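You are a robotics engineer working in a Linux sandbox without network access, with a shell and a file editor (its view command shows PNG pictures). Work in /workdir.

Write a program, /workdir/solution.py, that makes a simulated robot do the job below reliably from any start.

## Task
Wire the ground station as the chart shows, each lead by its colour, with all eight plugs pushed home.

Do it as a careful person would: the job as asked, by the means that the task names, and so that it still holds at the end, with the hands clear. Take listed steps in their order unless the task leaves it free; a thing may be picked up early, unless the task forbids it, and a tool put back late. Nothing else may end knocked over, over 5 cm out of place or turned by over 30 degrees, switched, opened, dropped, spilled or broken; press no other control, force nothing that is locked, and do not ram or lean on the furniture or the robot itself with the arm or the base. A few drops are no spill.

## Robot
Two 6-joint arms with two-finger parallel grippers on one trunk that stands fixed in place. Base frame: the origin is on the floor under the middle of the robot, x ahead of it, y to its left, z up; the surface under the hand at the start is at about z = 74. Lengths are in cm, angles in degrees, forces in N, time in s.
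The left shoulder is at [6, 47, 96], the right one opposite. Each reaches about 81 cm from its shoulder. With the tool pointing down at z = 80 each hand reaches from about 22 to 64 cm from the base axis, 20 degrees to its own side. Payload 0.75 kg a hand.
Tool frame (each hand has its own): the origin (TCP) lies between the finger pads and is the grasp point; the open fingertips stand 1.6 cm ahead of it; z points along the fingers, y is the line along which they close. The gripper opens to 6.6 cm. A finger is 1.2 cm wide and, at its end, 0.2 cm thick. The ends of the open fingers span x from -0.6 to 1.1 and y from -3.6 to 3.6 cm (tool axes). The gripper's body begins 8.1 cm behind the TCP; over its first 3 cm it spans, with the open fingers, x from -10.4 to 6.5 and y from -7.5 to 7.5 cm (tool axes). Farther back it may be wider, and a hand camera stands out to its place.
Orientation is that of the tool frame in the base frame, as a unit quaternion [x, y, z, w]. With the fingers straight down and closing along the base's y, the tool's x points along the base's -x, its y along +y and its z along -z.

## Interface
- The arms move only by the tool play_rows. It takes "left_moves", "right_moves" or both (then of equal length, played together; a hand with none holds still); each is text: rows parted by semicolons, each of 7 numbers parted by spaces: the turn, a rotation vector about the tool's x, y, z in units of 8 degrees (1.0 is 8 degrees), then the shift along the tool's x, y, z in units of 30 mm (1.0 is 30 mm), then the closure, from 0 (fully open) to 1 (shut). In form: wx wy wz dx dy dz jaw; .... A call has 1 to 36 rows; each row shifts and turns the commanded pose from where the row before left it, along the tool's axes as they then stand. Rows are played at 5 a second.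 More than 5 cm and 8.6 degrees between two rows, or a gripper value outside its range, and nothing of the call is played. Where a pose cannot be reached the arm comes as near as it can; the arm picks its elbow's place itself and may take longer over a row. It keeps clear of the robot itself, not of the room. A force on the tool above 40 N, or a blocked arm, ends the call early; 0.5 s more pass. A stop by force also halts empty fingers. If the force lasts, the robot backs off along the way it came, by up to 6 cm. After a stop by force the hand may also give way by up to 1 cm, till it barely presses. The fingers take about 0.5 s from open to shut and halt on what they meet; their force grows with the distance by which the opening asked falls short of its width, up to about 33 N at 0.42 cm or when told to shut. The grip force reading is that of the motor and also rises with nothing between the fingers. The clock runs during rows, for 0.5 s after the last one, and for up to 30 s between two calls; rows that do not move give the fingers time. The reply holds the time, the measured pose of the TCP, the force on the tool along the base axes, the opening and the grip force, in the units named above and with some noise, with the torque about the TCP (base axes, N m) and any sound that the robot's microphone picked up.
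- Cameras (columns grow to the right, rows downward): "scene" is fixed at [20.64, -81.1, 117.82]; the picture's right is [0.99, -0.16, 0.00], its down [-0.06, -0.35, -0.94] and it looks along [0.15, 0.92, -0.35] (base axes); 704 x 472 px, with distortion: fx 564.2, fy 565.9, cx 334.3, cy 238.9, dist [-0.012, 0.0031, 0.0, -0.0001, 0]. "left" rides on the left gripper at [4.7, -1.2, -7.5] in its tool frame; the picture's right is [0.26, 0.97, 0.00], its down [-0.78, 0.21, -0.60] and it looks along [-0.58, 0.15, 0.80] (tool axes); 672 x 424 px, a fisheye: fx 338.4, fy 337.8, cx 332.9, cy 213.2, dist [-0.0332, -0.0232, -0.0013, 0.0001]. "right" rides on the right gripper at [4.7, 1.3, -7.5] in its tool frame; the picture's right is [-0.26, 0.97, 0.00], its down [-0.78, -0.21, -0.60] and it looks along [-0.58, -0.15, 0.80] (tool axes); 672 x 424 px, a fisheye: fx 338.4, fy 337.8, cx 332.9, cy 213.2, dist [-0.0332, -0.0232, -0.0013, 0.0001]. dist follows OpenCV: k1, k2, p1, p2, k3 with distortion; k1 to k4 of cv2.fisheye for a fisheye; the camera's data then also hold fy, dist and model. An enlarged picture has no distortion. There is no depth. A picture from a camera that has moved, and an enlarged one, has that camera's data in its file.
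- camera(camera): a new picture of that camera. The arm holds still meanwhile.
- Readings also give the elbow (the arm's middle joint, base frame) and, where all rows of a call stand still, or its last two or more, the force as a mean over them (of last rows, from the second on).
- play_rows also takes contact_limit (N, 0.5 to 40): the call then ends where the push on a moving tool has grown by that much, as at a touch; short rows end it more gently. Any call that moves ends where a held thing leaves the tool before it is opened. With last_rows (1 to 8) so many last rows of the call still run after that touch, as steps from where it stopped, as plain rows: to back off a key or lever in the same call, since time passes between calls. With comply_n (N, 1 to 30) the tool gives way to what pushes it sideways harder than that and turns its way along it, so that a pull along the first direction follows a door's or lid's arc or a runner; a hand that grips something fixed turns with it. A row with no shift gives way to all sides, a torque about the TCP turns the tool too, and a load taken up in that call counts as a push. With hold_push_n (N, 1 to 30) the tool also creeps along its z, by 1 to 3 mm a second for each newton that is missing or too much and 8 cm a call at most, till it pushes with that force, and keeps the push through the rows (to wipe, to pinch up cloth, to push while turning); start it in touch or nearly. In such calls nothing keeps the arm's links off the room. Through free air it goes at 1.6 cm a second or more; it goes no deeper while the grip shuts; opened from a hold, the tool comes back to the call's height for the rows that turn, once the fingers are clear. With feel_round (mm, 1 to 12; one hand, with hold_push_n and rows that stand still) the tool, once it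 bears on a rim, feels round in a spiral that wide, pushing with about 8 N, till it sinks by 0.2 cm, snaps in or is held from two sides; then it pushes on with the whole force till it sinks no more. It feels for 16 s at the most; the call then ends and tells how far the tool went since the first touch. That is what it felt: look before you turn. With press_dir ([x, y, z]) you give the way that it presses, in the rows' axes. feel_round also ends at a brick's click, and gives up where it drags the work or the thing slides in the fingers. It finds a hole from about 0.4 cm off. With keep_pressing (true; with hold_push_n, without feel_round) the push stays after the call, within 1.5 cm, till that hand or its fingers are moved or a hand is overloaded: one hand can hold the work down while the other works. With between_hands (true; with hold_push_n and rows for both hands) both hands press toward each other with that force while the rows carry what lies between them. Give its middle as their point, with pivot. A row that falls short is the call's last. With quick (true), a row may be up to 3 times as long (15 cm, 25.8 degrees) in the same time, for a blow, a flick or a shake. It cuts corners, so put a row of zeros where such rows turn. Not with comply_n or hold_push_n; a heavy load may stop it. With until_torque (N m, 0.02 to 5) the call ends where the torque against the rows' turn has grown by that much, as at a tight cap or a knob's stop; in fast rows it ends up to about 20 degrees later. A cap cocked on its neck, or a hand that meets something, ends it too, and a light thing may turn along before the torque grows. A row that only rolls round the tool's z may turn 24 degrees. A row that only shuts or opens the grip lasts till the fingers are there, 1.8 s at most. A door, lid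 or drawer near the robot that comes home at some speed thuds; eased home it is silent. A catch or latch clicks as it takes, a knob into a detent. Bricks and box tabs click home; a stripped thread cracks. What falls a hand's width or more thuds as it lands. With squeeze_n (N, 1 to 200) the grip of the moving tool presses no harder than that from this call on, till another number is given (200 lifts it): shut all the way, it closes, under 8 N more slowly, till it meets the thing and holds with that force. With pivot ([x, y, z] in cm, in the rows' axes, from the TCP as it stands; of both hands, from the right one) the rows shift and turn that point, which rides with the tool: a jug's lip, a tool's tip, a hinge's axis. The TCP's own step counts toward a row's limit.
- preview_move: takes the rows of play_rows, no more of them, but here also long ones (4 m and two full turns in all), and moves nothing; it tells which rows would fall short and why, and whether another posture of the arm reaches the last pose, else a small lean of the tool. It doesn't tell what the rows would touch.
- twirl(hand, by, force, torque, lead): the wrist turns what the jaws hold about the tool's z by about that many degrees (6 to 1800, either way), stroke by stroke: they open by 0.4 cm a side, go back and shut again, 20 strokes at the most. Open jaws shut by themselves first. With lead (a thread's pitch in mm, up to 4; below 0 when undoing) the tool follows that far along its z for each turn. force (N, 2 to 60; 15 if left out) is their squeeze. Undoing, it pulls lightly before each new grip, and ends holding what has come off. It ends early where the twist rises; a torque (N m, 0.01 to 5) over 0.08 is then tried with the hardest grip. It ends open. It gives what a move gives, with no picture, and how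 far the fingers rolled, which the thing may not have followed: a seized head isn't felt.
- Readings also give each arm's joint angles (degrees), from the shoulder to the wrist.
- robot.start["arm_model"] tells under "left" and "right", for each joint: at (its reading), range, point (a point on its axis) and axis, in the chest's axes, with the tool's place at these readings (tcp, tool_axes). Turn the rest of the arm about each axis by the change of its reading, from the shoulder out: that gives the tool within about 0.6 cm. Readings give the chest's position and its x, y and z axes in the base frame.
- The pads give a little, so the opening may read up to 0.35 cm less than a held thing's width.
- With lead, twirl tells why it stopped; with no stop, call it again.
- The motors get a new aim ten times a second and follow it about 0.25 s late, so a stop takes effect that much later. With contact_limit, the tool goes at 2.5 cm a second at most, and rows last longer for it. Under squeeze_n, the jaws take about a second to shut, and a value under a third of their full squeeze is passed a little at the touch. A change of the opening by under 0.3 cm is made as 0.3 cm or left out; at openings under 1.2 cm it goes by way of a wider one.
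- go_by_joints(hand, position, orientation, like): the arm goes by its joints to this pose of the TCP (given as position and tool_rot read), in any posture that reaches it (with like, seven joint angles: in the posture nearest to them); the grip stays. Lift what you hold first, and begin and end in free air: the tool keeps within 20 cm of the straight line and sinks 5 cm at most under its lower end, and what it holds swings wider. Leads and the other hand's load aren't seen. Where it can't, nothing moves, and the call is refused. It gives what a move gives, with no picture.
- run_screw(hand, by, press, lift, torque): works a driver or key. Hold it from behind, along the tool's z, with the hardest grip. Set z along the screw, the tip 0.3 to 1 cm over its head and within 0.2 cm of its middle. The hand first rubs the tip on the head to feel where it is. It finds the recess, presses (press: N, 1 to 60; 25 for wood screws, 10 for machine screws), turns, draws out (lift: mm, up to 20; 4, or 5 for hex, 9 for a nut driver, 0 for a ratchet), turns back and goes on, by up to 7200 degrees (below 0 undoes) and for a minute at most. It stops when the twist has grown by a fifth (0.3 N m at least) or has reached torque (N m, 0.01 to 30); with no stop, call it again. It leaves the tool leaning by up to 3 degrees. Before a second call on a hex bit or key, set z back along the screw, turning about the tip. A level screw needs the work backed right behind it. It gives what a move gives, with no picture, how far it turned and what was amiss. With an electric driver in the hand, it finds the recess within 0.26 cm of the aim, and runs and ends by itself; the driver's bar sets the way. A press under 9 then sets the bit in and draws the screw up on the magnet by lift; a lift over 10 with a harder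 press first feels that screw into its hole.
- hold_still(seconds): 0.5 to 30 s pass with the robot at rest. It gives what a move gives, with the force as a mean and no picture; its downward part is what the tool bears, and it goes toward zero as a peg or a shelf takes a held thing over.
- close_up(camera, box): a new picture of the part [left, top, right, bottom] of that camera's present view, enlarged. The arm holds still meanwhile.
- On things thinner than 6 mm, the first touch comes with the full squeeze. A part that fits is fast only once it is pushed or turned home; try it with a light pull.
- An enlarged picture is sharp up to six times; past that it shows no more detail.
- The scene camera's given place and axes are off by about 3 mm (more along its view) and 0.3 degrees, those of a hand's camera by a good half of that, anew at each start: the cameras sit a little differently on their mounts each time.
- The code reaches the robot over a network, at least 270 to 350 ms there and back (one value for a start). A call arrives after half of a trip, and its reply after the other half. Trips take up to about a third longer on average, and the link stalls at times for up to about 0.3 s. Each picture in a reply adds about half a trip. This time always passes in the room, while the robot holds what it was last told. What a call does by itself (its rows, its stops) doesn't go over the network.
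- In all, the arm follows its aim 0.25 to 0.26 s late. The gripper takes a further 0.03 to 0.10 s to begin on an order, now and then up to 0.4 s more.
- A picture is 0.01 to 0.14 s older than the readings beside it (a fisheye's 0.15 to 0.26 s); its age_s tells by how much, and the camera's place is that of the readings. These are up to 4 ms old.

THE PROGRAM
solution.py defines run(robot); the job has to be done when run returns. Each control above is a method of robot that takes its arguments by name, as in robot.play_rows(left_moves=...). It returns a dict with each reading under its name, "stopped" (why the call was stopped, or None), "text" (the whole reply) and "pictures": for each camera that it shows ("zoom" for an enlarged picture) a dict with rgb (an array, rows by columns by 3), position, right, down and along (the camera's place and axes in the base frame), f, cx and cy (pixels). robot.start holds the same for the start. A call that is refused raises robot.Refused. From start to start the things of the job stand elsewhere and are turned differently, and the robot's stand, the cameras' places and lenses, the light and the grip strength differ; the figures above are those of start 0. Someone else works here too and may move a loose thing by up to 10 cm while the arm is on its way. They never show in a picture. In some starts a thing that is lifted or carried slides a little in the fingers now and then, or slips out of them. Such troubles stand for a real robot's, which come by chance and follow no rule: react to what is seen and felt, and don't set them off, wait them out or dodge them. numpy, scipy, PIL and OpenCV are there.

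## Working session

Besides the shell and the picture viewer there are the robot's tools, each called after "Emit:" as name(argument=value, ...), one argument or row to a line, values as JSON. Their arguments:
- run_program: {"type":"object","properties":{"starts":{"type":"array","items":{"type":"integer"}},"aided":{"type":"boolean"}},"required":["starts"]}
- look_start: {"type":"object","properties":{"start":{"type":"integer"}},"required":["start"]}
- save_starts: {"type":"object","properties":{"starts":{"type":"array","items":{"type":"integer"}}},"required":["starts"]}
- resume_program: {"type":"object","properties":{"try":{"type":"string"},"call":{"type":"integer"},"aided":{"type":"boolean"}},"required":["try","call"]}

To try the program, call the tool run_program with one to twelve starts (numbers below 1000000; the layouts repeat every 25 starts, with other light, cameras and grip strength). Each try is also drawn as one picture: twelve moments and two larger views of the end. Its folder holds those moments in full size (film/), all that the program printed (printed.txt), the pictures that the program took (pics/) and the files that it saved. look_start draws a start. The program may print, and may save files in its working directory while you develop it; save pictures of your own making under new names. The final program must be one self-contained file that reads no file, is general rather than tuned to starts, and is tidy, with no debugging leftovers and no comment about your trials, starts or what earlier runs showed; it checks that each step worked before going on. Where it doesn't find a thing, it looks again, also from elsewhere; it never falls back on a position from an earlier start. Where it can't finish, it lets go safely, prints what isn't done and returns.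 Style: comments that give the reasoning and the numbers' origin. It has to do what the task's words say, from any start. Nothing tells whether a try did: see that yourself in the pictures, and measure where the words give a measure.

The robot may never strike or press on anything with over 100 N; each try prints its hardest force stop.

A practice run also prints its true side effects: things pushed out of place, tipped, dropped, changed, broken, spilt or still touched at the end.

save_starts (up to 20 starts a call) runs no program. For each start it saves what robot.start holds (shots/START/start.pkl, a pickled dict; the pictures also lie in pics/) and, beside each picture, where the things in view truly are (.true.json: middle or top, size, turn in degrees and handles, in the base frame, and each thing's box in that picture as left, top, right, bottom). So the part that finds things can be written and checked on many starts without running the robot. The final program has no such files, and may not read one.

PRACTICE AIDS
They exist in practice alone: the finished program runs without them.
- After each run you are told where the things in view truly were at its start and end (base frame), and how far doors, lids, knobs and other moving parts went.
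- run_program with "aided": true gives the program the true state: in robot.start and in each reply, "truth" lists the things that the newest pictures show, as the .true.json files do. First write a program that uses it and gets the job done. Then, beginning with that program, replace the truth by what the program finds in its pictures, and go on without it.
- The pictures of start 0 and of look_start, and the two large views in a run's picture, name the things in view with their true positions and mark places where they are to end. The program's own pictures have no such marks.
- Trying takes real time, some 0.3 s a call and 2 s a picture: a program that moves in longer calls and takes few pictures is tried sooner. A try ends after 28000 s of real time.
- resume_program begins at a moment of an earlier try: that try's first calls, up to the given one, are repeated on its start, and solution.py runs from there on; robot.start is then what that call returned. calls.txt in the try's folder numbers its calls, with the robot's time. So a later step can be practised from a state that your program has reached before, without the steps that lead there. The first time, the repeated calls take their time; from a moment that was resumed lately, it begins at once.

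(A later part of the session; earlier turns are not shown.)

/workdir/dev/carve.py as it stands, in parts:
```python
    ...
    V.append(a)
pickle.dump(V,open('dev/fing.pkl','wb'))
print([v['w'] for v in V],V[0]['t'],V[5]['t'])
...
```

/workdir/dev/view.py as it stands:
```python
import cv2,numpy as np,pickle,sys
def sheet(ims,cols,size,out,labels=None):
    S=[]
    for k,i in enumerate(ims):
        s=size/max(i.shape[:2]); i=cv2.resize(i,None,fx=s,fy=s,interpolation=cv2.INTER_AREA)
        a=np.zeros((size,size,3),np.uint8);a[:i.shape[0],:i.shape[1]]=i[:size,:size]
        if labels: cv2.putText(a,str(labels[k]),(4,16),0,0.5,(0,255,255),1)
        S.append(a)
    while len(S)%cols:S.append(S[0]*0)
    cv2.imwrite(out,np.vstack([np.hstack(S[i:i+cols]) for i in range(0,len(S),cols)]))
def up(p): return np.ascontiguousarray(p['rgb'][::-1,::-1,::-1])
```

View /workdir/pics/a.png

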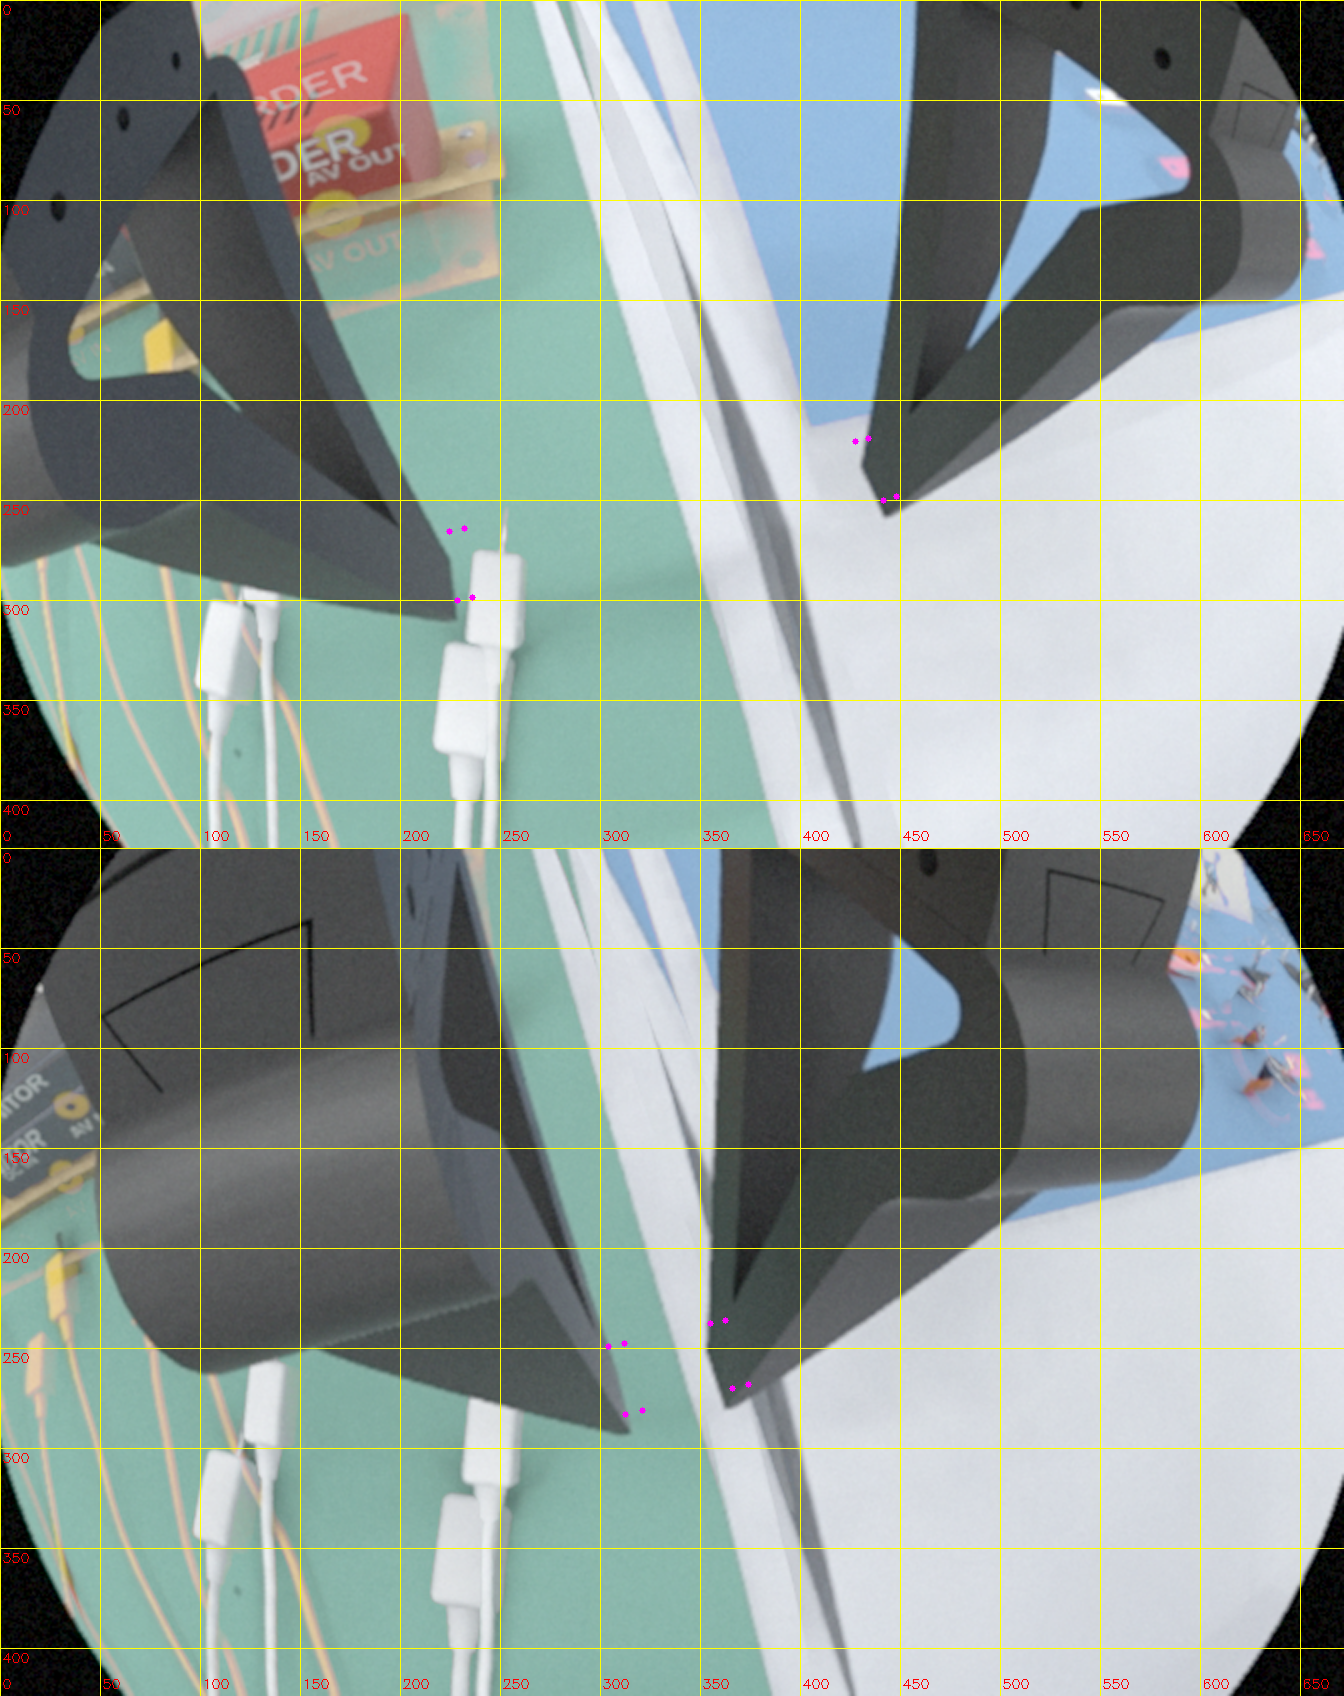

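```bash
cd /workdir; cat > dev/carve2.py <<'E'
import sys;sys.path.insert(0,'dev')
from view import *
from scipy.optimize import least_squares
from scipy.ndimage import binary_fill_holes,label
np.set_printoptions(precision=2,suppress=True,linewidth=200)
V=pickle.load(open('dev/fing.pkl','rb'))
def proj(p,P):
    q=(P-p['t'])@p['Rc'];r=np.hypot(q[:,0],q[:,1]);th=np.arctan2(r,q[:,2]);k=p['dist']
    d=th*(1+k[0]*th**2+k[1]*th**4+k[2]*th**6+k[3]*th**8)/r
    return np.stack([q[:,0]*d*p['f']+p['cx'],q[:,1]*d*p['fy']+p['cy']],1)
def tri(obs):
    def r(x): return np.concatenate([[671,423]-proj(V[i],((x[:3]+[0,V[i]['w']/2,0])*[1,s,1]+[0,x[3],0])[None])[0]-px for i,s,px in obs]+[[x[3]*5]])
    s=least_squares(r,[0,0,1,0]);print(s.x,s.fun);return s.x
tri([(0,1,(228,310)),(0,-1,(443,258)),(3,1,(315,293)),(3,-1,(363,280))])
tri([(0,1,(225,280)),(0,-1,(431,233)),(3,-1,(353,251))])
# masks on a coarse grid
yy,xx=np.mgrid[2:424:4,2:672:4];D=[]
for v in V:
    m=v['mx'].max(2)<62
    K=np.array([[v['f'],0,v['cx']],[0,v['fy'],v['cy']],[0,0,1]])
    ok=np.hypot(xx-336,yy-212)<325
    n=cv2.fisheye.undistortPoints(np.stack([xx[ok],yy[ok]],1)[None].astype(float),K,v['dist'])[0]
    D.append((n,m[yy[ok],xx[ok]],ok))
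def inside(v,n,F):
    out=np.zeros(len(n),bool)
    for s in(1,-1):
        q=((F+[0,v['w']/2,0])*[1,s,1]-v['t'])@v['Rc']
        if q[:,2].min()<0.2: return ~out
        h=cv2.convexHull((q[:,:2]/q[:,2:]).astype(np.float32))[:,0];e=np.roll(h,-1,0)-h
        out|=((e[:,0]*(n[:,1:2]-h[:,1])-e[:,1]*(n[:,0:1]-h[:,0]))>=0).all(1)
    return out
def cost(F):
    c=0
    for v,(n,m,ok) in zip(V[:4]+V[5:9],D[:4]+D[5:9]):
        i=inside(v,n,F);c+=3*(m&~i).sum()+(i&~m).sum()
    return c
F=np.array([[0.9,0,1.65],[-0.2,0,1.65],[-1.5,0,-4],[-1.5,0,-7],[2.5,0,-4],[2.5,2,-4],[2,0,-6],[2,2,-6]])
rng=np.random.default_rng(0);c=cost(F)
for it in range(5000):
    G=F.copy();k=rng.integers(2,len(F));G[k]+=rng.normal(size=3)*rng.choice([0.5,0.15,0.05]);G[:,1]=np.maximum(G[:,1],0)
    g=cost(G)
    if g<=c:F,c=G,g
print(c,repr(F))
ims=[]
for v,(n,m,ok) in list(zip(V,D))[0:9:2][:2]+list(zip(V,D))[3:9:5]:
    im=(255*(v['mx'][...,::-1]/255)**0.6).astype(np.uint8).copy();i=inside(v,n,F)
    im[yy[ok][i],xx[ok][i]]=(255,0,255);ims.append(im[::-1,::-1])
cv2.imwrite('pics/a.png',np.vstack([np.hstack(ims[:2]),np.hstack(ims[2:])]))
E
time python3 dev/carve2.py
```

```text
[1.01 0.01 1.35 0.24] [-0.52 -0.24 -0.46  0.66  0.34 -0.85  0.75  0.45  1.21]
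[ 0.09 -0.05  1.2   0.23] [-0.02 -0.61 -0.07 -0.36  0.28  0.91  1.17]
11816 array([[ 0.9 ,  0.  ,  1.65],
       [-0.2 ,  0.  ,  1.65],
       [-3.44,  0.98, -4.67],
       [-1.82,  0.9 , -6.85],
       [-5.15,  5.97, -7.12],
       [ 2.15,  3.74, -4.72],
       [-3.64,  1.58, -3.41],
       [ 0.6 ,  2.76, -9.01]])
real	1m20.402s
user	0m55.550s
sys	0m24.998s
```

View /workdir/pics/a.png

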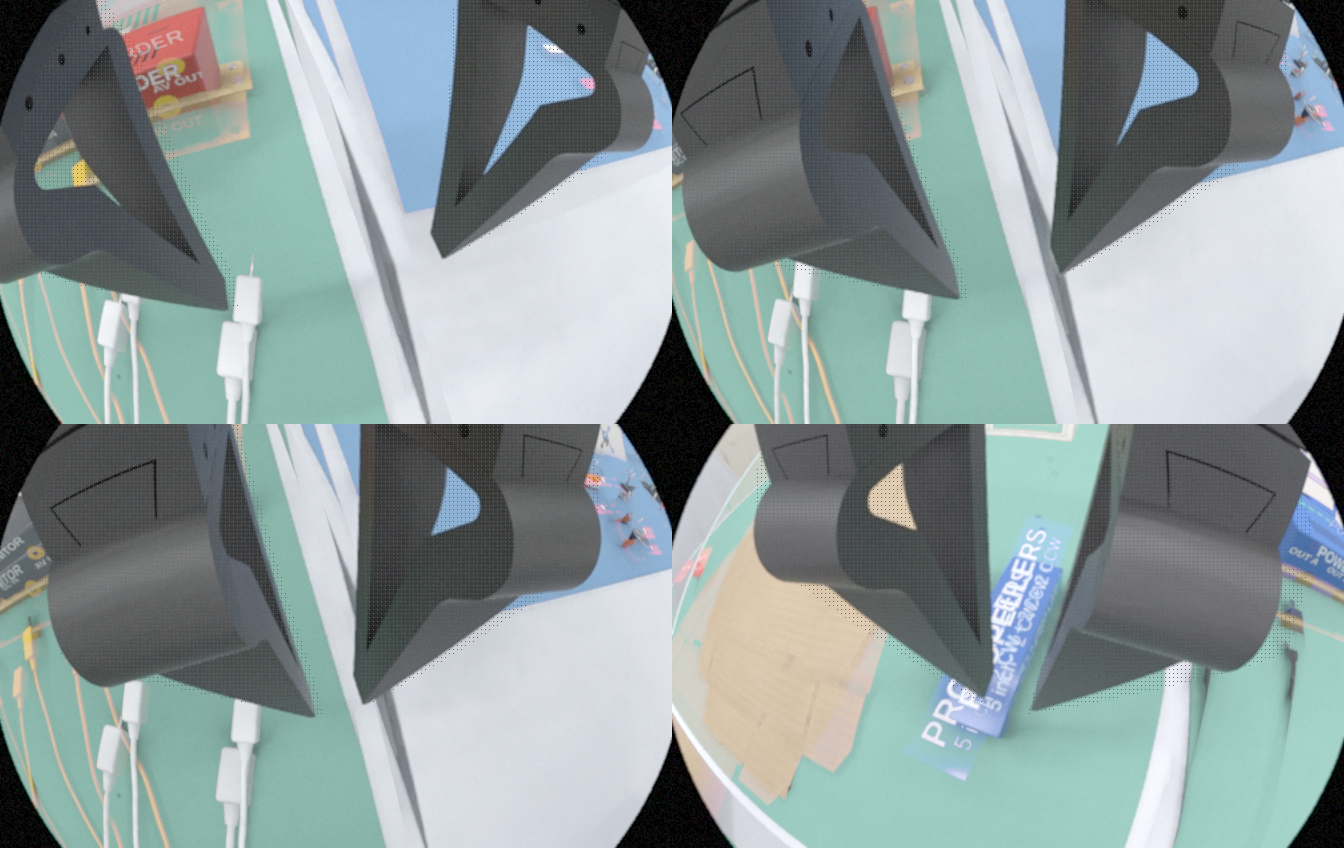

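```bash
cd /workdir; cat > dev/col.py <<'E'
import sys;sys.path.insert(0,'dev')
from view import *
import json
np.set_printoptions(precision=2,suppress=True,linewidth=200)
for s in range(25):
  S=pickle.load(open(f'shots/{s}/start.pkl','rb'))
  out=[]
  for c in('left','right'):
    im=S['pictures'][c]['rgb'].astype(float)
    R,G,B=im.transpose(2,0,1);m=(G>R*1.2)&(G>B*1.02)&(G>60)
    t=np.median(im[m],0)
    g=((G-R)/(G+R+1))[m]
    w=(im.min(2)>t[1])&(np.abs(G-R)<0.08*(G+R))
    wh=np.median(im[w],0)
    fin=np.median(im[380:410,100:160].reshape(-1,3),0)
    out.append(f"{t} g {np.percentile(g,[5,50,95])} b {(t[1]-t[2])/(t[1]+t[2]):.2f} w {wh} f {fin[1]:.0f}")
  print(s,' | '.join(out))
E
python3 dev/col.py
```

```text
0 [117. 178. 165.] g [0.17 0.21 0.21] b 0.04 w [238. 236. 236.] f 168 | [ 87. 137. 124.] g [0.18 0.22 0.24] b 0.05 w [187. 189. 188.] f 27
1 [134. 195. 171.] g [0.15 0.19 0.2 ] b 0.07 w [254. 254. 253.] f 248 | [113. 170. 154.] g [0.17 0.2  0.23] b 0.05 w [223. 229. 238.] f 39
2 [119. 184. 169.] g [0.17 0.22 0.23] b 0.04 w [240. 245. 242.] f 188 | [ 95. 148. 140.] g [0.19 0.22 0.23] b 0.03 w [195. 200. 213.] f 32
3 [122. 184. 178.] g [0.18 0.2  0.21] b 0.02 w [238. 238. 242.] f 161 | [120. 178. 168.] g [0.17 0.19 0.21] b 0.03 w [246. 238. 246.] f 38
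4 [ 97. 159. 151.] g [0.21 0.24 0.25] b 0.03 w [208. 222. 228.] f 140 | [ 86. 136. 121.] g [0.17 0.22 0.23] b 0.06 w [191. 192. 190.] f 26
5 [ 89. 145. 139.] g [0.21 0.24 0.25] b 0.02 w [192. 198. 204.] f 162 | [ 88. 142. 135.] g [0.2  0.23 0.24] b 0.03 w [182. 189. 202.] f 27
6 [134. 204. 188.] g [0.16 0.21 0.22] b 0.04 w [249. 254. 253.] f 164 | [122. 181. 164.] g [0.16 0.2  0.21] b 0.05 w [241. 241. 244.] f 39
7 [ 74. 122. 114.] g [0.21 0.24 0.25] b 0.03 w [157. 165. 170.] f 155 | [ 88. 145. 130.] g [0.19 0.24 0.26] b 0.05 w [196. 206. 204.] f 25
8 [107. 167. 150.] g [0.17 0.22 0.23] b 0.05 w [241. 245. 239.] f 115 | [ 83. 135. 121.] g [0.18 0.24 0.25] b 0.05 w [176. 188. 197.] f 32
9 [ 98. 151. 145.] g [0.2  0.21 0.22] b 0.02 w [198. 202. 214.] f 101 | [ 85. 130. 120.] g [0.18 0.21 0.21] b 0.04 w [193. 191. 199.] f 23
10 [120. 188. 183.] g [0.21 0.22 0.23] b 0.01 w [239. 244. 249.] f 195 | [102. 167. 163.] g [0.2  0.24 0.25] b 0.01 w [216. 229. 249.] f 35
11 [113. 177. 162.] g [0.18 0.22 0.23] b 0.04 w [237. 243. 243.] f 222 | [ 98. 156. 141.] g [0.19 0.23 0.24] b 0.05 w [211. 218. 222.] f 29
12 [118. 181. 170.] g [0.18 0.21 0.22] b 0.03 w [249. 252. 253.] f 132 | [108. 159. 146.] g [0.15 0.19 0.2 ] b 0.04 w [227. 219. 221.] f 33
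13 [ 94. 146. 139.] g [0.19 0.22 0.23] b 0.02 w [192. 195. 203.] f 134 | [ 82. 126. 121.] g [0.19 0.21 0.22] b 0.02 w [185. 183. 198.] f 28
14 [100. 161. 153.] g [0.2  0.23 0.24] b 0.03 w [214. 225. 232.] f 178 | [ 87. 141. 135.] g [0.2  0.24 0.25] b 0.02 w [193. 203. 210.] f 27
15 [136. 200. 182.] g [0.15 0.19 0.2 ] b 0.05 w [254. 255. 254.] f 126 | [ 85. 132. 117.] g [0.17 0.21 0.22] b 0.06 w [190. 189. 188.] f 23
16 [117. 176. 159.] g [0.16 0.2  0.21] b 0.05 w [236. 234. 228.] f 201 | [ 95. 145. 131.] g [0.17 0.21 0.22] b 0.05 w [215. 215. 215.] f 30
17 [112. 175. 164.] g [0.19 0.22 0.23] b 0.03 w [236. 241. 245.] f 74 | [ 85. 137. 128.] g [0.19 0.23 0.25] b 0.03 w [194. 201. 210.] f 33
18 [109. 175. 170.] g [0.21 0.23 0.24] b 0.01 w [211. 220. 231.] f 65 | [ 93. 144. 136.] g [0.18 0.21 0.22] b 0.03 w [212. 211. 231.] f 29
19 [102. 153. 133.] g [0.17 0.2  0.21] b 0.07 w [219. 217. 204.] f 104 | [ 87. 134. 114.] g [0.17 0.21 0.23] b 0.08 w [193. 193. 191.] f 25
20 [138. 203. 193.] g [0.16 0.19 0.2 ] b 0.03 w [248. 250. 253.] f 152 | [ 89. 137. 127.] g [0.17 0.21 0.22] b 0.04 w [190. 189. 191.] f 27
21 [117. 178. 169.] g [0.18 0.21 0.22] b 0.03 w [237. 238. 248.] f 206 | [103. 154. 141.] g [0.16 0.2  0.21] b 0.04 w [224. 218. 219.] f 28
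22 [ 94. 151. 145.] g [0.21 0.23 0.25] b 0.02 w [187. 196. 200.] f 103 | [110. 173. 165.] g [0.2  0.22 0.23] b 0.02 w [226. 232. 243.] f 29
23 [122. 182. 166.] g [0.16 0.2  0.21] b 0.05 w [245. 241. 237.] f 119 | [103. 161. 151.] g [0.19 0.22 0.23] b 0.03 w [217. 221. 228.] f 31
24 [100. 152. 136.] g [0.16 0.21 0.22] b 0.06 w [194. 195. 193.] f 143 | [ 86. 136. 123.] g [0.18 0.22 0.24] b 0.05 w [192. 196. 196.] f 26
```

```bash
cd /workdir; cat > dev/vis.py <<'E'
from collections import namedtuple

import cv2
import numpy as np
from scipy.ndimage import gaussian_filter1d, maximum_filter
from scipy.spatial.transform import Rotation

# ---------------------------------------------------------------- the things
TABLE_Z = 74.0
SOCKET_Z = 4.1
SOCKETS = {"POWER OUT A": 21.7, "POWER OUT B": 16.9, "RECEIVER DC IN": 9.5, "RECEIVER AV OUT": 4.7,
           "MONITOR DC IN": -3.3, "MONITOR AV IN": -9.3, "RECORDER AV IN": -16.9, "RECORDER AV OUT": -21.7}
RING, RIM = 0.9, 0.358
BOARD_X, BOARD_Y, BOARD_Z = (-0.8, 9.2), (-26.1, 26.6), 0.8
BOX_DEPTH = 8.0
BOXES = [("blue", 14.04, 24.38, 7.8), ("dark", 1.94, 12.18, 7.2), ("dark", -12.65, 0.08, 7.3), ("red", -24.2, -14.3, 7.2)]

BODY_HALF, BODY_ROUND = 0.7, 0.2
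Make = namedtuple("Make", "half pin pin_radius boot boot_wide boot_narrow cord")
POWER = Make(1.2, 1.0, 0.275, 1.2, 0.48, 0.3, 0.2)
VIDEO = Make(1.2, 1.4, 0.16, 1.2, 0.5, 0.32, 0.22)
MAKES = {"black": POWER, "red": POWER, "yellow": VIDEO, "white": VIDEO}

FINGER = np.array([[1.0, 0, 1.6], [0.1, 0, 1.45], [-1.6, 0, -5.0], [-1.6, 0, -7.5], [2.15, 3.8, -4.7], [0.6, 2.8, -9.0], [2.3, 0, -4.7]])
FINGER_INNER, FINGER_OUTER = np.array([-1.6, 0, -5.0]), np.array([1.5, 2.0, -3.0])


# ---------------------------------------------------------------- frames
def frame(turn=np.eye(3), shift=(0, 0, 0)):
    pose = np.eye(4)
    pose[:3, :3], pose[:3, 3] = turn, shift
    return pose


def turned(axes, degrees):
    return Rotation.from_euler(axes, degrees, degrees=True).as_matrix()


def place(pose, points):
    return np.asarray(points, float) @ pose[:3, :3].T + pose[:3, 3]


def inverse(pose):
    return frame(pose[:3, :3].T, -pose[:3, :3].T @ pose[:3, 3])


def nudged(pose, step, pivot=np.zeros(3)):
    """The pose turned by step[:3] (degrees, about the pivot) and shifted by step[3:], in its own axes."""
    turn = cv2.Rodrigues(np.radians(np.asarray(step[:3], float)))[0]
    return pose @ frame(turn, pivot - turn @ pivot + step[3:])


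def turn_between(a, b):
    """The rotation vector in degrees that takes pose a's axes to pose b's, in a's axes."""
    return Rotation.from_matrix(a[:3, :3].T @ b[:3, :3]).as_rotvec(degrees=True)


def heading(pose):
    return np.degrees(np.arctan2(pose[1, 0], pose[0, 0]))


def unit(v):
    return v / np.maximum(np.linalg.norm(v, axis=-1, keepdims=True), 1e-9)


def grid(*axes):
    return np.stack(np.meshgrid(*axes, indexing="ij"), -1).reshape(-1, len(axes)).astype(float)


def hull_of(points):
    """Indices of those points (camera frame) that make up their convex outline as the camera sees it."""
    return cv2.convexHull((points[:, :2] / points[:, 2:]).astype(np.float32), returnPoints=False)[:, 0]


def covered(points, body, margin=0.0):
    """Which points (camera frame) line up with a convex body, grown by a margin in radians."""
    corners = body[hull_of(body)]
    corners = corners[:, :2] / corners[:, 2:]
    sides = unit(np.roll(corners, -1, 0) - corners)
    inward = np.stack([-sides[:, 1], sides[:, 0]], 1)
    flat = points[..., :2] / np.maximum(points[..., 2:], 1e-3)
    return (flat @ inward.T - (corners * inward).sum(1)).min(-1) > -margin


# ---------------------------------------------------------------- pictures
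TABLE_RGB = np.array([95.0, 150.0, 138.0])


def ramp(value, none, full):
    return np.clip((value - none) / (full - none), 0, 1)


def likeness(rgb, colour):
    """How much each balanced pixel looks like a colour, from 0 to 1."""
    r, g, b = rgb[..., 0] + 1, rgb[..., 1] + 1, rgb[..., 2] + 1
    green, warm = (g - r) / (g + r), (g - b) / (g + b)
    if colour == "green":
        return ramp(green, 0.09, 0.15) * ramp(warm, -0.12, -0.06) * ramp(g, 45, 70)
    if colour == "red":
        return ramp(green, -0.2, -0.38) * ramp(r, 45, 75)
    if colour == "yellow":
        return ramp(warm, 0.25, 0.42) * ramp(green, -0.3, -0.2) * ramp(r, 50, 80)
    if colour == "white":
        return ramp(np.abs(green), 0.14, 0.07) * ramp(np.abs(warm), 0.15, 0.08) * ramp(g, 75, 110)
    if colour == "blue":
        return ramp((b - r) / (b + r), 0.3, 0.45) * ramp(warm, -0.1, -0.2)
    if colour == "wood":
        return ramp(warm, 0.05, 0.12) * ramp(warm, 0.45, 0.35) * ramp(green, 0.06, 0.0) * ramp(green, -0.25, -0.17)
    dark = ramp(np.maximum(np.maximum(r, g), b), 125, 90)
    if colour == "dark":
        return dark * ramp(green, -0.3, -0.15) * ramp(warm, -0.25, -0.15)
    return dark * ramp(green, -0.3, -0.15) * ramp(warm, -0.25, -0.15) * np.maximum(ramp(green, 0.19, 0.11), ramp(g, 65, 45))


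class View:
    """One picture of a hand camera. All points handed to it are in the camera's frame."""

    def __init__(self, picture, tool_in_camera, opening):
        rgb = picture["rgb"].astype(np.float32)
        some = rgb[::4, ::4].reshape(-1, 3)
        table = some[(some[:, 1] > 1.3 * some[:, 0]) & (some[:, 1] > some[:, 2]) & (some[:, 1] > 70)]
        if len(table) > 0.02 * len(some):
            rgb *= (TABLE_RGB / np.median(table, 0)).astype(np.float32)
        self.rgb = cv2.GaussianBlur(rgb, (0, 0), 0.6)
        self.f = picture["f"]
        self.focal = np.array([self.f, picture.get("fy", self.f)])
        self.centre = np.array([picture["cx"], picture["cy"]])
        self.fisheye = picture["dist"] if picture.get("model") == "fisheye" else None
        self.opening = opening
        self.fingers = [place(tool_in_camera, (FINGER + [0, opening / 2, 0]) * [1, side, 1]) for side in (1, -1)]

    def pixels(self, points):
        if self.fisheye is None:
            flat = points[..., :2] / np.maximum(points[..., 2:], 1e-3)
        else:
            aside = np.maximum(np.linalg.norm(points[..., :2], axis=-1, keepdims=True), 1e-9)
            angle = np.minimum(np.arctan2(aside, points[..., 2:]), 1.3)
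            flat = points[..., :2] / aside * angle * np.polyval([*self.fisheye[::-1], 1], angle ** 2)
        return flat * self.focal + self.centre

    def shows(self, points, finger_margin=0.015):
        """Which points lie in the picture and not behind a finger."""
        px = self.pixels(points)
        rows, columns = self.rgb.shape[:2]
        seen = (px > 2).all(-1) & (px < [columns - 3, rows - 3]).all(-1) & (points[..., 2] > 1)
        if self.fisheye is not None:
            seen &= np.linalg.norm(px - self.centre, axis=-1) < 0.48 * columns
        if finger_margin is not None:
            for finger in self.fingers:
                seen &= ~covered(points, finger, finger_margin)
        return seen

    def sample(self, px, image=None):
        image = self.rgb if image is None else image
        flat = px.reshape(-1, 2).astype(np.float32)
        padded = np.resize(flat, (-(-len(flat) // 1024), 1024, 2))
        values = cv2.remap(image, padded, None, cv2.INTER_LINEAR, borderMode=cv2.BORDER_REPLICATE)
        return values.reshape(-1, *image.shape[2:])[:len(flat)].reshape(*px.shape[:-1], *image.shape[2:])


# ---------------------------------------------------------------- fitting outlines
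Edge = namedtuple("Edge", "points along outward response weight")
Fit = namedtuple("Fit", "pose shares")


def slope(profile):
    return gaussian_filter1d(profile, 1.0, axis=1, order=1, mode="nearest")


def drop_in(*mix):
    """Response to an edge across which this mix of red, green and blue falls."""
    return lambda profile: -slope(profile @ unit(np.array(mix, float)))


def light_line(profile):
    return -2 * gaussian_filter1d(profile.mean(-1), 1.5, axis=1, order=2, mode="nearest")


def leaving(colour):
    """Response to any change of colour that has the given colour on its inner side."""
    def response(profile):
        like = likeness(profile, colour)
        inner = np.pad(like, ((0, 0), (3, 0)), "edge")[:, :-3]
        outer = np.pad(like, ((0, 0), (0, 3)), "edge")[:, 3:]
        return np.linalg.norm(slope(profile), axis=-1) * inner * (1 - 0.8 * outer)
    return response


def line(a, b, outward, response, weight=1.0, spacing=0.5):
    a, b = np.array(a, float), np.array(b, float)
    points = np.linspace(a, b, max(2, int(np.linalg.norm(b - a) / spacing)))
    return Edge(points, np.tile(unit(b - a), (len(points), 1)), np.tile(outward, (len(points), 1)), response, weight)


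def circle(centre, radius, response, weight=1.0, count=40):
    angle = np.arange(count) * 2 * np.pi / count
    outward = np.stack([0 * angle, np.cos(angle), np.sin(angle)], 1)
    return Edge(centre + radius * outward, np.cross([1, 0, 0], outward), outward, response, weight)


def find_edge(view, pose, edge, reach, finger_margin):
    """Look across an edge, up to reach (cm) either way. Gives the model points in view, where the picture has
    each, the direction looked along, the pixels to a cm there and how clear the find is (0 to 1)."""
    points = place(pose, edge.points)
    seen = view.shows(points, finger_margin)
    points, turn = points[seen], pose[:3, :3].T
    if not len(points):
        return None
    px = view.pixels(points)
    along = unit(view.pixels(points + 0.01 * edge.along[seen] @ turn) - px)
    normal = along[:, ::-1] * [1, -1]
    normal *= np.sign(((view.pixels(points + 0.01 * edge.outward[seen] @ turn) - px) * normal).sum(1))[:, None]
    scale = view.f / np.linalg.norm(points, axis=1)
    stride = np.maximum(reach * scale / 12, 0.6)
    steps = np.arange(-14, 15)
    across = px[:, None] + (stride[:, None] * steps)[..., None] * normal[:, None]
    side = (along * np.maximum(stride, 1)[:, None])[:, None]
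    response = edge.response(sum(view.sample(across + k * side) for k in (-1, 0, 1)) / 3)
    # Of two like edges the nearer one is meant.
    nearness = np.exp(-0.5 * (steps * (stride / (reach * scale))[:, None]) ** 2)
    best = np.clip((response * nearness)[:, 2:-2].argmax(1) + 2, 2, len(steps) - 3)
    rows = np.arange(len(best))
    best = best + np.stack([response[rows, best + k] for k in (-1, 0, 1)]).argmax(0) - 1
    before, peak, after = (response[rows, best + k] for k in (-1, 0, 1))
    between = np.clip(0.5 * (before - after) / np.minimum(before - 2 * peak + after, -1e-6), -1, 1)
    found = px + normal * ((steps[best] + between) * stride)[:, None]
    return edge.points[seen], found, normal, scale, ramp(peak, 1.5, 5.0)


def fit_outline(view, prior, outline, spread, reaches, pivot=np.zeros(3), start=None, finger_margin=0.015):
    """Move a model (pose: model to camera) till its outline lies on the picture's edges. outline(pose) gives
    named edges; spread is how far the prior may be off (three turns about the pivot, three shifts). Gives the
    pose and, for each edge, how many of its points are in view and how many of those found their match."""
    step = np.zeros(6) if start is None else np.array(start, float)
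    stiffness = np.diag(1 / np.array(spread, float) ** 2)
    shares = {}
    for reach in reaches:
        pose = nudged(prior, step, pivot)
        edges = outline(pose)
        finds = {name: find_edge(view, pose, edge, reach, finger_margin) for name, edge in edges.items()}
        finds = {name: find for name, find in finds.items() if find}
        if not finds:
            return Fit(pose, {})
        points, found, normal, scale, clear = (np.concatenate(part) for part in zip(*finds.values()))
        names = np.concatenate([[name] * len(find[0]) for name, find in finds.items()])
        weight = clear * np.concatenate([[edges[name].weight] * len(find[0]) for name, find in finds.items()])
        noise = np.maximum(reach * scale / 5, 0.6)

        def misfit(trial):
            return ((view.pixels(place(nudged(prior, trial, pivot), points)) - found) * normal).sum(1) / noise

        for softness in (4.0, 2.0, 1.0, 1.0):
            miss = misfit(step)
            jacobian = np.stack([(misfit(step + 0.01 * axis) - miss) / 0.01 for axis in np.eye(6)], 1)
            trust = (weight / (1 + (miss / softness) ** 2) ** 2)[:, None] * jacobian
            step = step - np.linalg.solve(trust.T @ jacobian + stiffness, trust.T @ miss + stiffness @ step)
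        matched = (np.abs(misfit(step)) < 2) & (clear > 0.3)
        shares = {name: (int(matched[names == name].sum()), int((names == name).sum())) for name in finds}
        fit_outline.last = (found, matched, clear, view.pixels(place(nudged(prior, step, pivot), points)), names, step)
    return Fit(nudged(prior, step, pivot), shares)


def matched(fit, *prefixes):
    """How many points of the edges whose names begin so were matched, and which share of those in view that is."""
    counts = [count for name, count in fit.shares.items() if name.startswith(prefixes or "")]
    good, seen = np.sum(counts + [(0, 0)], 0)
    return good, good / max(seen, 1)


# ---------------------------------------------------------------- the fingers
def finger_outline(opening):
    edges = {}
    for side in (1, -1):
        near, far, inner, outer = (np.array([FINGER[0], FINGER[1], FINGER_INNER, FINGER_OUTER]) + [0, opening / 2, 0]) * [1, side, 1]
        dark = drop_in(-1, -1, -1)
        edges[f"tip {side}"] = line(near, far, [0, -side, 0.3], dark, spacing=0.08)
        edges[f"inner {side}"] = line(far, (far + inner) / 2, [-0.2, -side, 0], dark, spacing=0.15)
        edges[f"outer {side}"] = line(near, (near + outer) / 2, [1, 0, 0.5], dark, spacing=0.15)
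    return edges


# ---------------------------------------------------------------- the station
def socket_centre(name):
    return np.array([0.0, SOCKETS[name], SOCKET_Z])


def socket_outline(name, enlarged):
    edges = {}
    if "AV" in name:
        edges[f"ring {name}"] = circle(socket_centre(name), RING + 0.006, drop_in(0.3, 1, -1), 2.0)
    elif "RECEIVER" not in name:
        edges[f"ring {name}"] = circle(socket_centre(name), RING - 0.004, drop_in(0, -0.5, -1), 2.0)
    if enlarged and "AV" not in name:
        edges[f"rim {name}"] = circle(socket_centre(name) - [0.04, 0, 0], RIM, light_line, 2.0)
    return edges


def station_outline(free_sockets):
    front, (right, left) = BOARD_X[0], BOARD_Y
    wood = drop_in(1, -0.5, -0.5)
    edges = {"board front": line([front, right, 0], [front, left, 0], [-1, 0, -1], wood),
             "board left": line([front, left, BOARD_Z], [front + 3, left, BOARD_Z], [0, 1, 0], wood, 0.3),
             "board right": line([front, right, BOARD_Z], [front + 3, right, BOARD_Z], [0, -1, 0], wood, 0.3)}
    for index, (_, low, high, _) in enumerate(BOXES):
        edges[f"box {index}"] = line([0.05, low + 0.5, BOARD_Z], [0.05, high - 0.5, BOARD_Z], [-1, 0, -1], drop_in(0, -1, 0), 0.5)
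    for name in free_sockets:
        edges.update(socket_outline(name, False))
    return edges


def station_patches():
    """Points on the station's coloured parts, as (colour, points); each patch counts the same."""
    patches = []
    for colour, low, high, top in BOXES:
        across = np.linspace(low + 0.5, high - 0.5, 4)
        patches.append((colour, np.vstack([grid([0.0], across, [BOARD_Z + 0.5, top - 0.3]), grid([0.6, BOX_DEPTH - 0.6], across, [top])])))
    along = np.linspace(BOARD_Y[0] + 0.5, BOARD_Y[1] - 0.5, 14)
    patches.append(("wood", np.vstack([grid([BOARD_X[0]], along, [BOARD_Z]), grid([0, 2], [BOARD_Y[0] + 0.8, BOARD_Y[1] - 0.8], [BOARD_Z])])))
    patches.append(("green", np.vstack([grid([BOARD_X[0] - 0.7], along, [0]), grid([0, 2], [BOARD_Y[0] - 1, BOARD_Y[1] + 1], [0])])))
    patches.append(("yellow", np.array([socket_centre(name) + [0, dy, 0] for name in SOCKETS if "AV" in name for dy in (-0.5, 0.5)])))
    return patches


def station_scorer(view, blur):
    patches = station_patches()
    maps = {colour: cv2.GaussianBlur(likeness(view.rgb, colour).astype(np.float32), (0, 0), blur) for colour, _ in patches}

    def score(poses):
        total = 0
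        for colour, points in patches:
            seen = np.einsum("hij,nj->hni", poses[:, :3, :3], points) + poses[:, None, :3, 3]
            total = total + np.where(view.shows(seen), view.sample(view.pixels(seen), maps[colour]), 0.3).mean(1)
        return total / len(patches)
    return score


def climb(score, prior, spread, pivot=np.zeros(3), rounds=8):
    """The step from the prior that scores best, by drawing ever closer round the best ones so far."""
    random = np.random.default_rng(0)
    spread = np.array(spread, float)
    middle, width = np.zeros(6), spread.copy()
    for _ in range(rounds):
        steps = middle + width * random.normal(size=(120, 6))
        scores = score(np.array([nudged(prior, step, pivot) for step in steps])) - 0.004 * ((steps / spread) ** 2).sum(1)
        best = steps[np.argsort(-scores)[:12]]
        middle, width = best.mean(0), 0.4 * width + 0.6 * best.std(0)
    return middle


def search_station(view, camera):
    """The station's rough pose on the table, from the colours of its parts."""
    trials = np.array([frame(turned("z", yaw), [x, y, TABLE_Z])
                       for x, y, yaw in grid(np.arange(40, 68, 1.5), np.arange(-30, 30, 1.5), np.arange(-30, 31, 5))])
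    return trials[station_scorer(view, 5)(inverse(camera) @ trials).argmax()]


def fit_station(view, prior, free_sockets, turn_spread, shift_spread):
    """The station's pose in the camera's frame. The turn is about the camera, whose axes are less sure than its place."""
    pivot = inverse(prior)[:3, 3]
    spread = [turn_spread] * 3 + list(np.broadcast_to(shift_spread, 3))
    start = climb(station_scorer(view, 2.5), prior, spread, pivot)
    edges = station_outline(free_sockets)
    return fit_outline(view, prior, lambda _: edges, spread, (0.7, 0.5, 0.3, 0.2, 0.15), pivot, start)


# ---------------------------------------------------------------- the plugs
def plug_parts(make):
    """Body, boot, pin and the cord's beginning as convex clouds; x runs toward the pin from the body's middle."""
    angle = np.radians(np.arange(0, 360, 15))

    def disc(x, radius):
        return np.stack([np.full_like(angle, x), radius * np.cos(angle), radius * np.sin(angle)], 1)

    ball = np.vstack([disc(np.sin(a), np.cos(a)) for a in np.radians(np.arange(-90, 91, 15))])
    corners = grid(*[[-half + BODY_ROUND, half - BODY_ROUND] for half in (make.half, BODY_HALF, BODY_HALF)])
    tip = make.half + make.pin
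    return {"body": (corners[:, None] + BODY_ROUND * ball).reshape(-1, 3),
            "boot": np.vstack([disc(-make.half, make.boot_wide), disc(-make.half - make.boot, make.boot_narrow)]),
            "pin": np.vstack([disc(make.half, make.pin_radius), disc(tip - 0.12, make.pin_radius), disc(tip, make.pin_radius - 0.08)]),
            "cord": np.vstack([disc(-make.half - make.boot, make.cord + 0.05), disc(-make.half - make.boot - 2.0, make.cord + 0.25)])}


def plug_outline(colour):
    parts = plug_parts(MAKES[colour])

    def outline(pose):
        seen = {name: place(pose, cloud) for name, cloud in parts.items()}
        edges = {}
        for name, response, weight in (("body", leaving(colour), 1.0), ("boot", leaving(colour), 1.0),
                                       ("pin", lambda profile: np.linalg.norm(slope(profile), axis=-1), 0.5)):
            corners = parts[name][hull_of(seen[name])]
            sides = np.roll(corners, -1, 0) - corners
            marks = np.concatenate([[0], np.cumsum(np.linalg.norm(sides, axis=1))])
            at = np.arange(0, marks[-1], 0.08)
            side = np.searchsorted(marks, at, "right") - 1
            along = unit(sides[side])
            points = corners[side] + along * (at - marks[side])[:, None]
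            bare = ~np.any([covered(place(pose, points), seen[other], 0.004) for other in parts if other != name], 0)
            if bare.any():
                edges[name] = Edge(points[bare], along[bare], points[bare] - corners.mean(0), response, weight)
        return edges
    return outline
E
cat > dev/tools.py <<'E'
import sys,pickle,glob;sys.path.insert(0,'/workdir/dev')
import numpy as np,cv2
from view import sheet
import vis
from vis import *
np.set_printoptions(precision=2,suppress=True,linewidth=220)
def cam_of(p):
    return frame(Rotation.from_matrix(np.array([p['right'],p['down'],p['along']]).T).as_matrix(),p['position'])
def tool_of(r,h): return frame(Rotation.from_quat(r[h+'_tool_rot']).as_matrix(),r[h+'_position'])
def mkview(p,mount=None):
    h=p['hand'];C=cam_of(p);T=inverse(C)@tool_of(p['read'],h) if mount is None else mount
    return View(p,T,p['read'][h+'_width']),C,T
def draw(v,last=None,k=1,extra=None):
    im=np.clip(v.rgb[...,::-1],0,255).astype(np.uint8); im=cv2.resize(im,None,fx=k,fy=k,interpolation=cv2.INTER_CUBIC)
    if last is not None:
        f,m,c,px=last[:4]
        for a,b,g in zip(f,px,m):
            cv2.circle(im,tuple((((b+0.5)*k-0.5)*16).astype(int)),16,(0,255,0) if g else (255,0,255),-1,cv2.LINE_AA,4)
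    return np.ascontiguousarray(im[::-1,::-1])
E
cat > dev/t_station.py <<'E'
from tools import *
import time
ims=[]
for d in sorted(glob.glob('runs/006_start*')):
    L=pickle.load(open(d+'/log.pkl','rb'));S=None
    for p in L:
        if p['tag']=='finger': continue
        v,C,T=mkview(p);t0=time.time()
        if p['tag']=='station':
            S0=search_station(v,C)
            f=fit_station(v,inverse(C)@S0,SOCKETS,3,[2,2,0.5])
            # level station through the camera's read place
            X=C@f.pose;cam_in=inverse(f.pose)[:3,3];R=turned('z',heading(X));S1=frame(R,C[:3,3]-R@cam_in)
            if S is None:S=S1
            print(d[-7:],p['hand'],'coarse',S0[:2,3],round(heading(S0)),'fine',S1[:3,3],round(heading(S1),1),end=' ')
        else:
            f=fit_station(v,inverse(dR@C)@S1 if 0 else inverse(frame(dR@C[:3,:3],C[:3,3]))@S1,SOCKETS,1.5,0.6);print('       down',end=' ')
        Ct=S1@inverse(f.pose);dR=Ct[:3,:3]@C[:3,:3].T
        print('dR',Rotation.from_matrix(dR).as_rotvec(degrees=True),'dp',Ct[:3,3]-C[:3,3],np.array([*matched(f,'ring'),*matched(f,'board'),*matched(f,'box')]),round(time.time()-t0,1))
        ims.append(draw(v,fit_outline.last))
cv2.imwrite('pics/a.png',np.vstack([np.hstack(ims[i:i+2]) for i in (8,10)]))
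E
python3 dev/t_station.py
```

```text
_start0 right coarse [52. -3.] 0 fine [49.3  -3.95 73.98] 1.1 dR [-1.06  2.27 -0.02] dp [-0.  0.  0.] [244.     1.    97.     0.99  69.     0.97] 0.7
       down dR [0.83 4.14 2.07] dp [0.03 0.29 0.33] [120.     1.    45.     0.96  22.     0.67] 0.1
_start0 left coarse [49. -6.] 0 fine [49.8  -5.38 74.2 ] -1.5 dR [-0.14 -2.05  0.  ] dp [-0. -0.  0.] [215.     0.98  70.     1.    61.     0.95] 0.7
       down dR [ 2.33 -0.64 -0.1 ] dp [-0.17  0.45  0.07] [79.    0.99 43.    0.98 20.    0.91] 0.1
start14 right coarse [ 50.5 -12. ] 0 fine [ 50.94 -11.61  73.97] -2.4 dR [ 0.06 -0.4  -0.  ] dp [0. 0. 0.] [280.     1.   115.     0.98  76.     1.  ] 0.7
       down dR [ 1.26 -0.44 -0.29] dp [ 0.37 -0.83 -0.01] [120.     1.    42.     1.    30.     0.94] 0.1
start14 left coarse [43. -6.] 0 fine [43.2  -4.65 73.75] 4.0 dR [2.37 1.87 0.04] dp [ 0. -0.  0.] [46.    0.27  0.    0.    0.    0.  ] 0.7
       down dR [1.89 7.57 1.62] dp [-0.6  -0.1   1.41] [37.    0.46  1.    0.02  4.    0.14] 0.1
start18 right coarse [ 59.5 -16.5] 5 fine [ 56.51 -15.35  74.86] 0.0 dR [2.62 0.99 0.02] dp [0. 0. 0.] [248.     1.   114.     0.97  76.     1.  ] 0.6
       down dR [ 3.6   0.35 -1.05] dp [ 0.86 -0.01  0.76] [136.   1.  51.   1.  41.   1.] 0.1
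start18 left coarse [ 59.5 -18. ] -5 fine [ 54.66 -17.44  74.66] -2.2 dR [-1.    4.16 -0.04] dp [0. 0. 0.] [161.     0.98  79.     0.93  59.     1.  ] 0.6
       down dR [-4.31  4.17 -1.27] dp [ 0.41 -0.99  1.3 ] [69.    0.96 22.    0.79 16.    1.  ] 0.1
start22 right coarse [ 53.5 -18. ] 5 fine [ 51.14 -15.22  73.88] 1.6 dR [4.56 1.67 0.06] dp [0. 0. 0.] [279.     1.   108.     0.92  72.     0.95] 0.6
       down dR [ 3.17  0.53 -1.98] dp [1.11 0.14 0.01] [118.     0.98  41.     0.95  12.     0.36] 0.1
start22 left coarse [ 52.  -16.5] 0 fine [ 50.29 -15.77  73.94] -0.5 dR [-0.39  1.57 -0.01] dp [-0.  0.  0.] [180.     0.99  63.     0.82  34.     0.62] 0.6
       down dR [-1.01  1.99 -0.22] dp [-0.02 -0.2   0.61] [35.    0.88 18.    0.75  4.    0.33] 0.1
_start5 right coarse [49. -6.] -5 fine [50.21 -6.42 74.24] -2.1 dR [-2.65 -2.13  0.05] dp [-0.  0.  0.] [279.     1.    98.     0.94  66.     0.88] 0.6
       down dR [-2.75 -0.27  0.4 ] dp [-0.2  -0.62 -0.12] [120.     1.    43.     0.96  26.     0.81] 0.1
_start5 left coarse [53.5 -6. ] 5 fine [51.26 -4.82 74.08] 3.2 dR [1.91 1.12 0.02] dp [0. 0. 0.] [252.     0.99  96.     0.96  62.     0.86] 0.6
       down dR [-1.03  2.08 -0.63] dp [0.37 0.06 0.53] [77.    0.96 38.    0.83 12.    0.43] 0.1
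_start6 right coarse [56.5 -3. ] 0 fine [56.82 -1.5  74.6 ] -0.8 dR [ 2.36 -1.34 -0.03] dp [0. 0. 0.] [280.     1.   116.     0.99  76.     1.  ] 0.6
       down dR [ 0.88 -2.11 -2.09] dp [ 0.7  -0.52  0.12] [120.   1.  44.   1.  27.   1.] 0.1
_start6 left coarse [56.5  0. ] 0 fine [55.93 -0.45 74.24] -0.1 dR [-0.81 -0.13  0.  ] dp [-0. -0.  0.] [280.     1.   116.     0.99  76.     1.  ] 0.7
       down dR [-0.41  0.66  0.35] dp [ 0.58 -0.06  0.32] [119.     0.99  55.     1.    36.     1.  ] 0.1
_start7 right coarse [ 56.5 -16.5] 0 fine [ 56.3  -16.38  74.49] -1.7 dR [ 0.41 -0.49 -0.  ] dp [-0.  0.  0.] [280.     1.   114.     0.97  76.     1.  ] 0.7
       down dR [ 2.05 -0.26 -0.42] dp [ 0.84 -0.57  0.58] [129.     0.98  50.     1.    40.     1.  ] 0.1
_start7 left coarse [ 53.5 -15. ] 0 fine [ 55.86 -14.66  74.88] 0.0 dR [ 0.85 -4.47 -0.03] dp [0. 0. 0.] [199.     0.99  79.     0.92  59.     1.  ] 0.7
       down dR [ 2.5  -3.14  1.  ] dp [ 0.17  0.66 -0.12] [39.    0.97 22.    1.   10.    1.  ] 0.1
_start9 right coarse [ 52.  -16.5] 5 fine [ 50.65 -14.41  73.99] 2.2 dR [2.58 1.77 0.04] dp [0. 0. 0.] [279.     1.   114.     0.97  76.     1.  ] 0.7
       down dR [ 1.88  2.22 -0.41] dp [0.86 0.47 0.3 ] [115.     0.96  43.     1.    30.     0.91] 0.1
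_start9 left coarse [ 50.5 -15. ] 0 fine [ 50.19 -15.62  74.45] -0.8 dR [-0.23 -0.24  0.  ] dp [0. 0. 0.] [158.     0.99  68.     0.92  51.     0.98] 0.6
       down dR [-0.05  0.38  0.4 ] dp [-0.01  0.06  0.4 ] [39.    0.97 16.    0.73 10.    1.  ] 0.1
```

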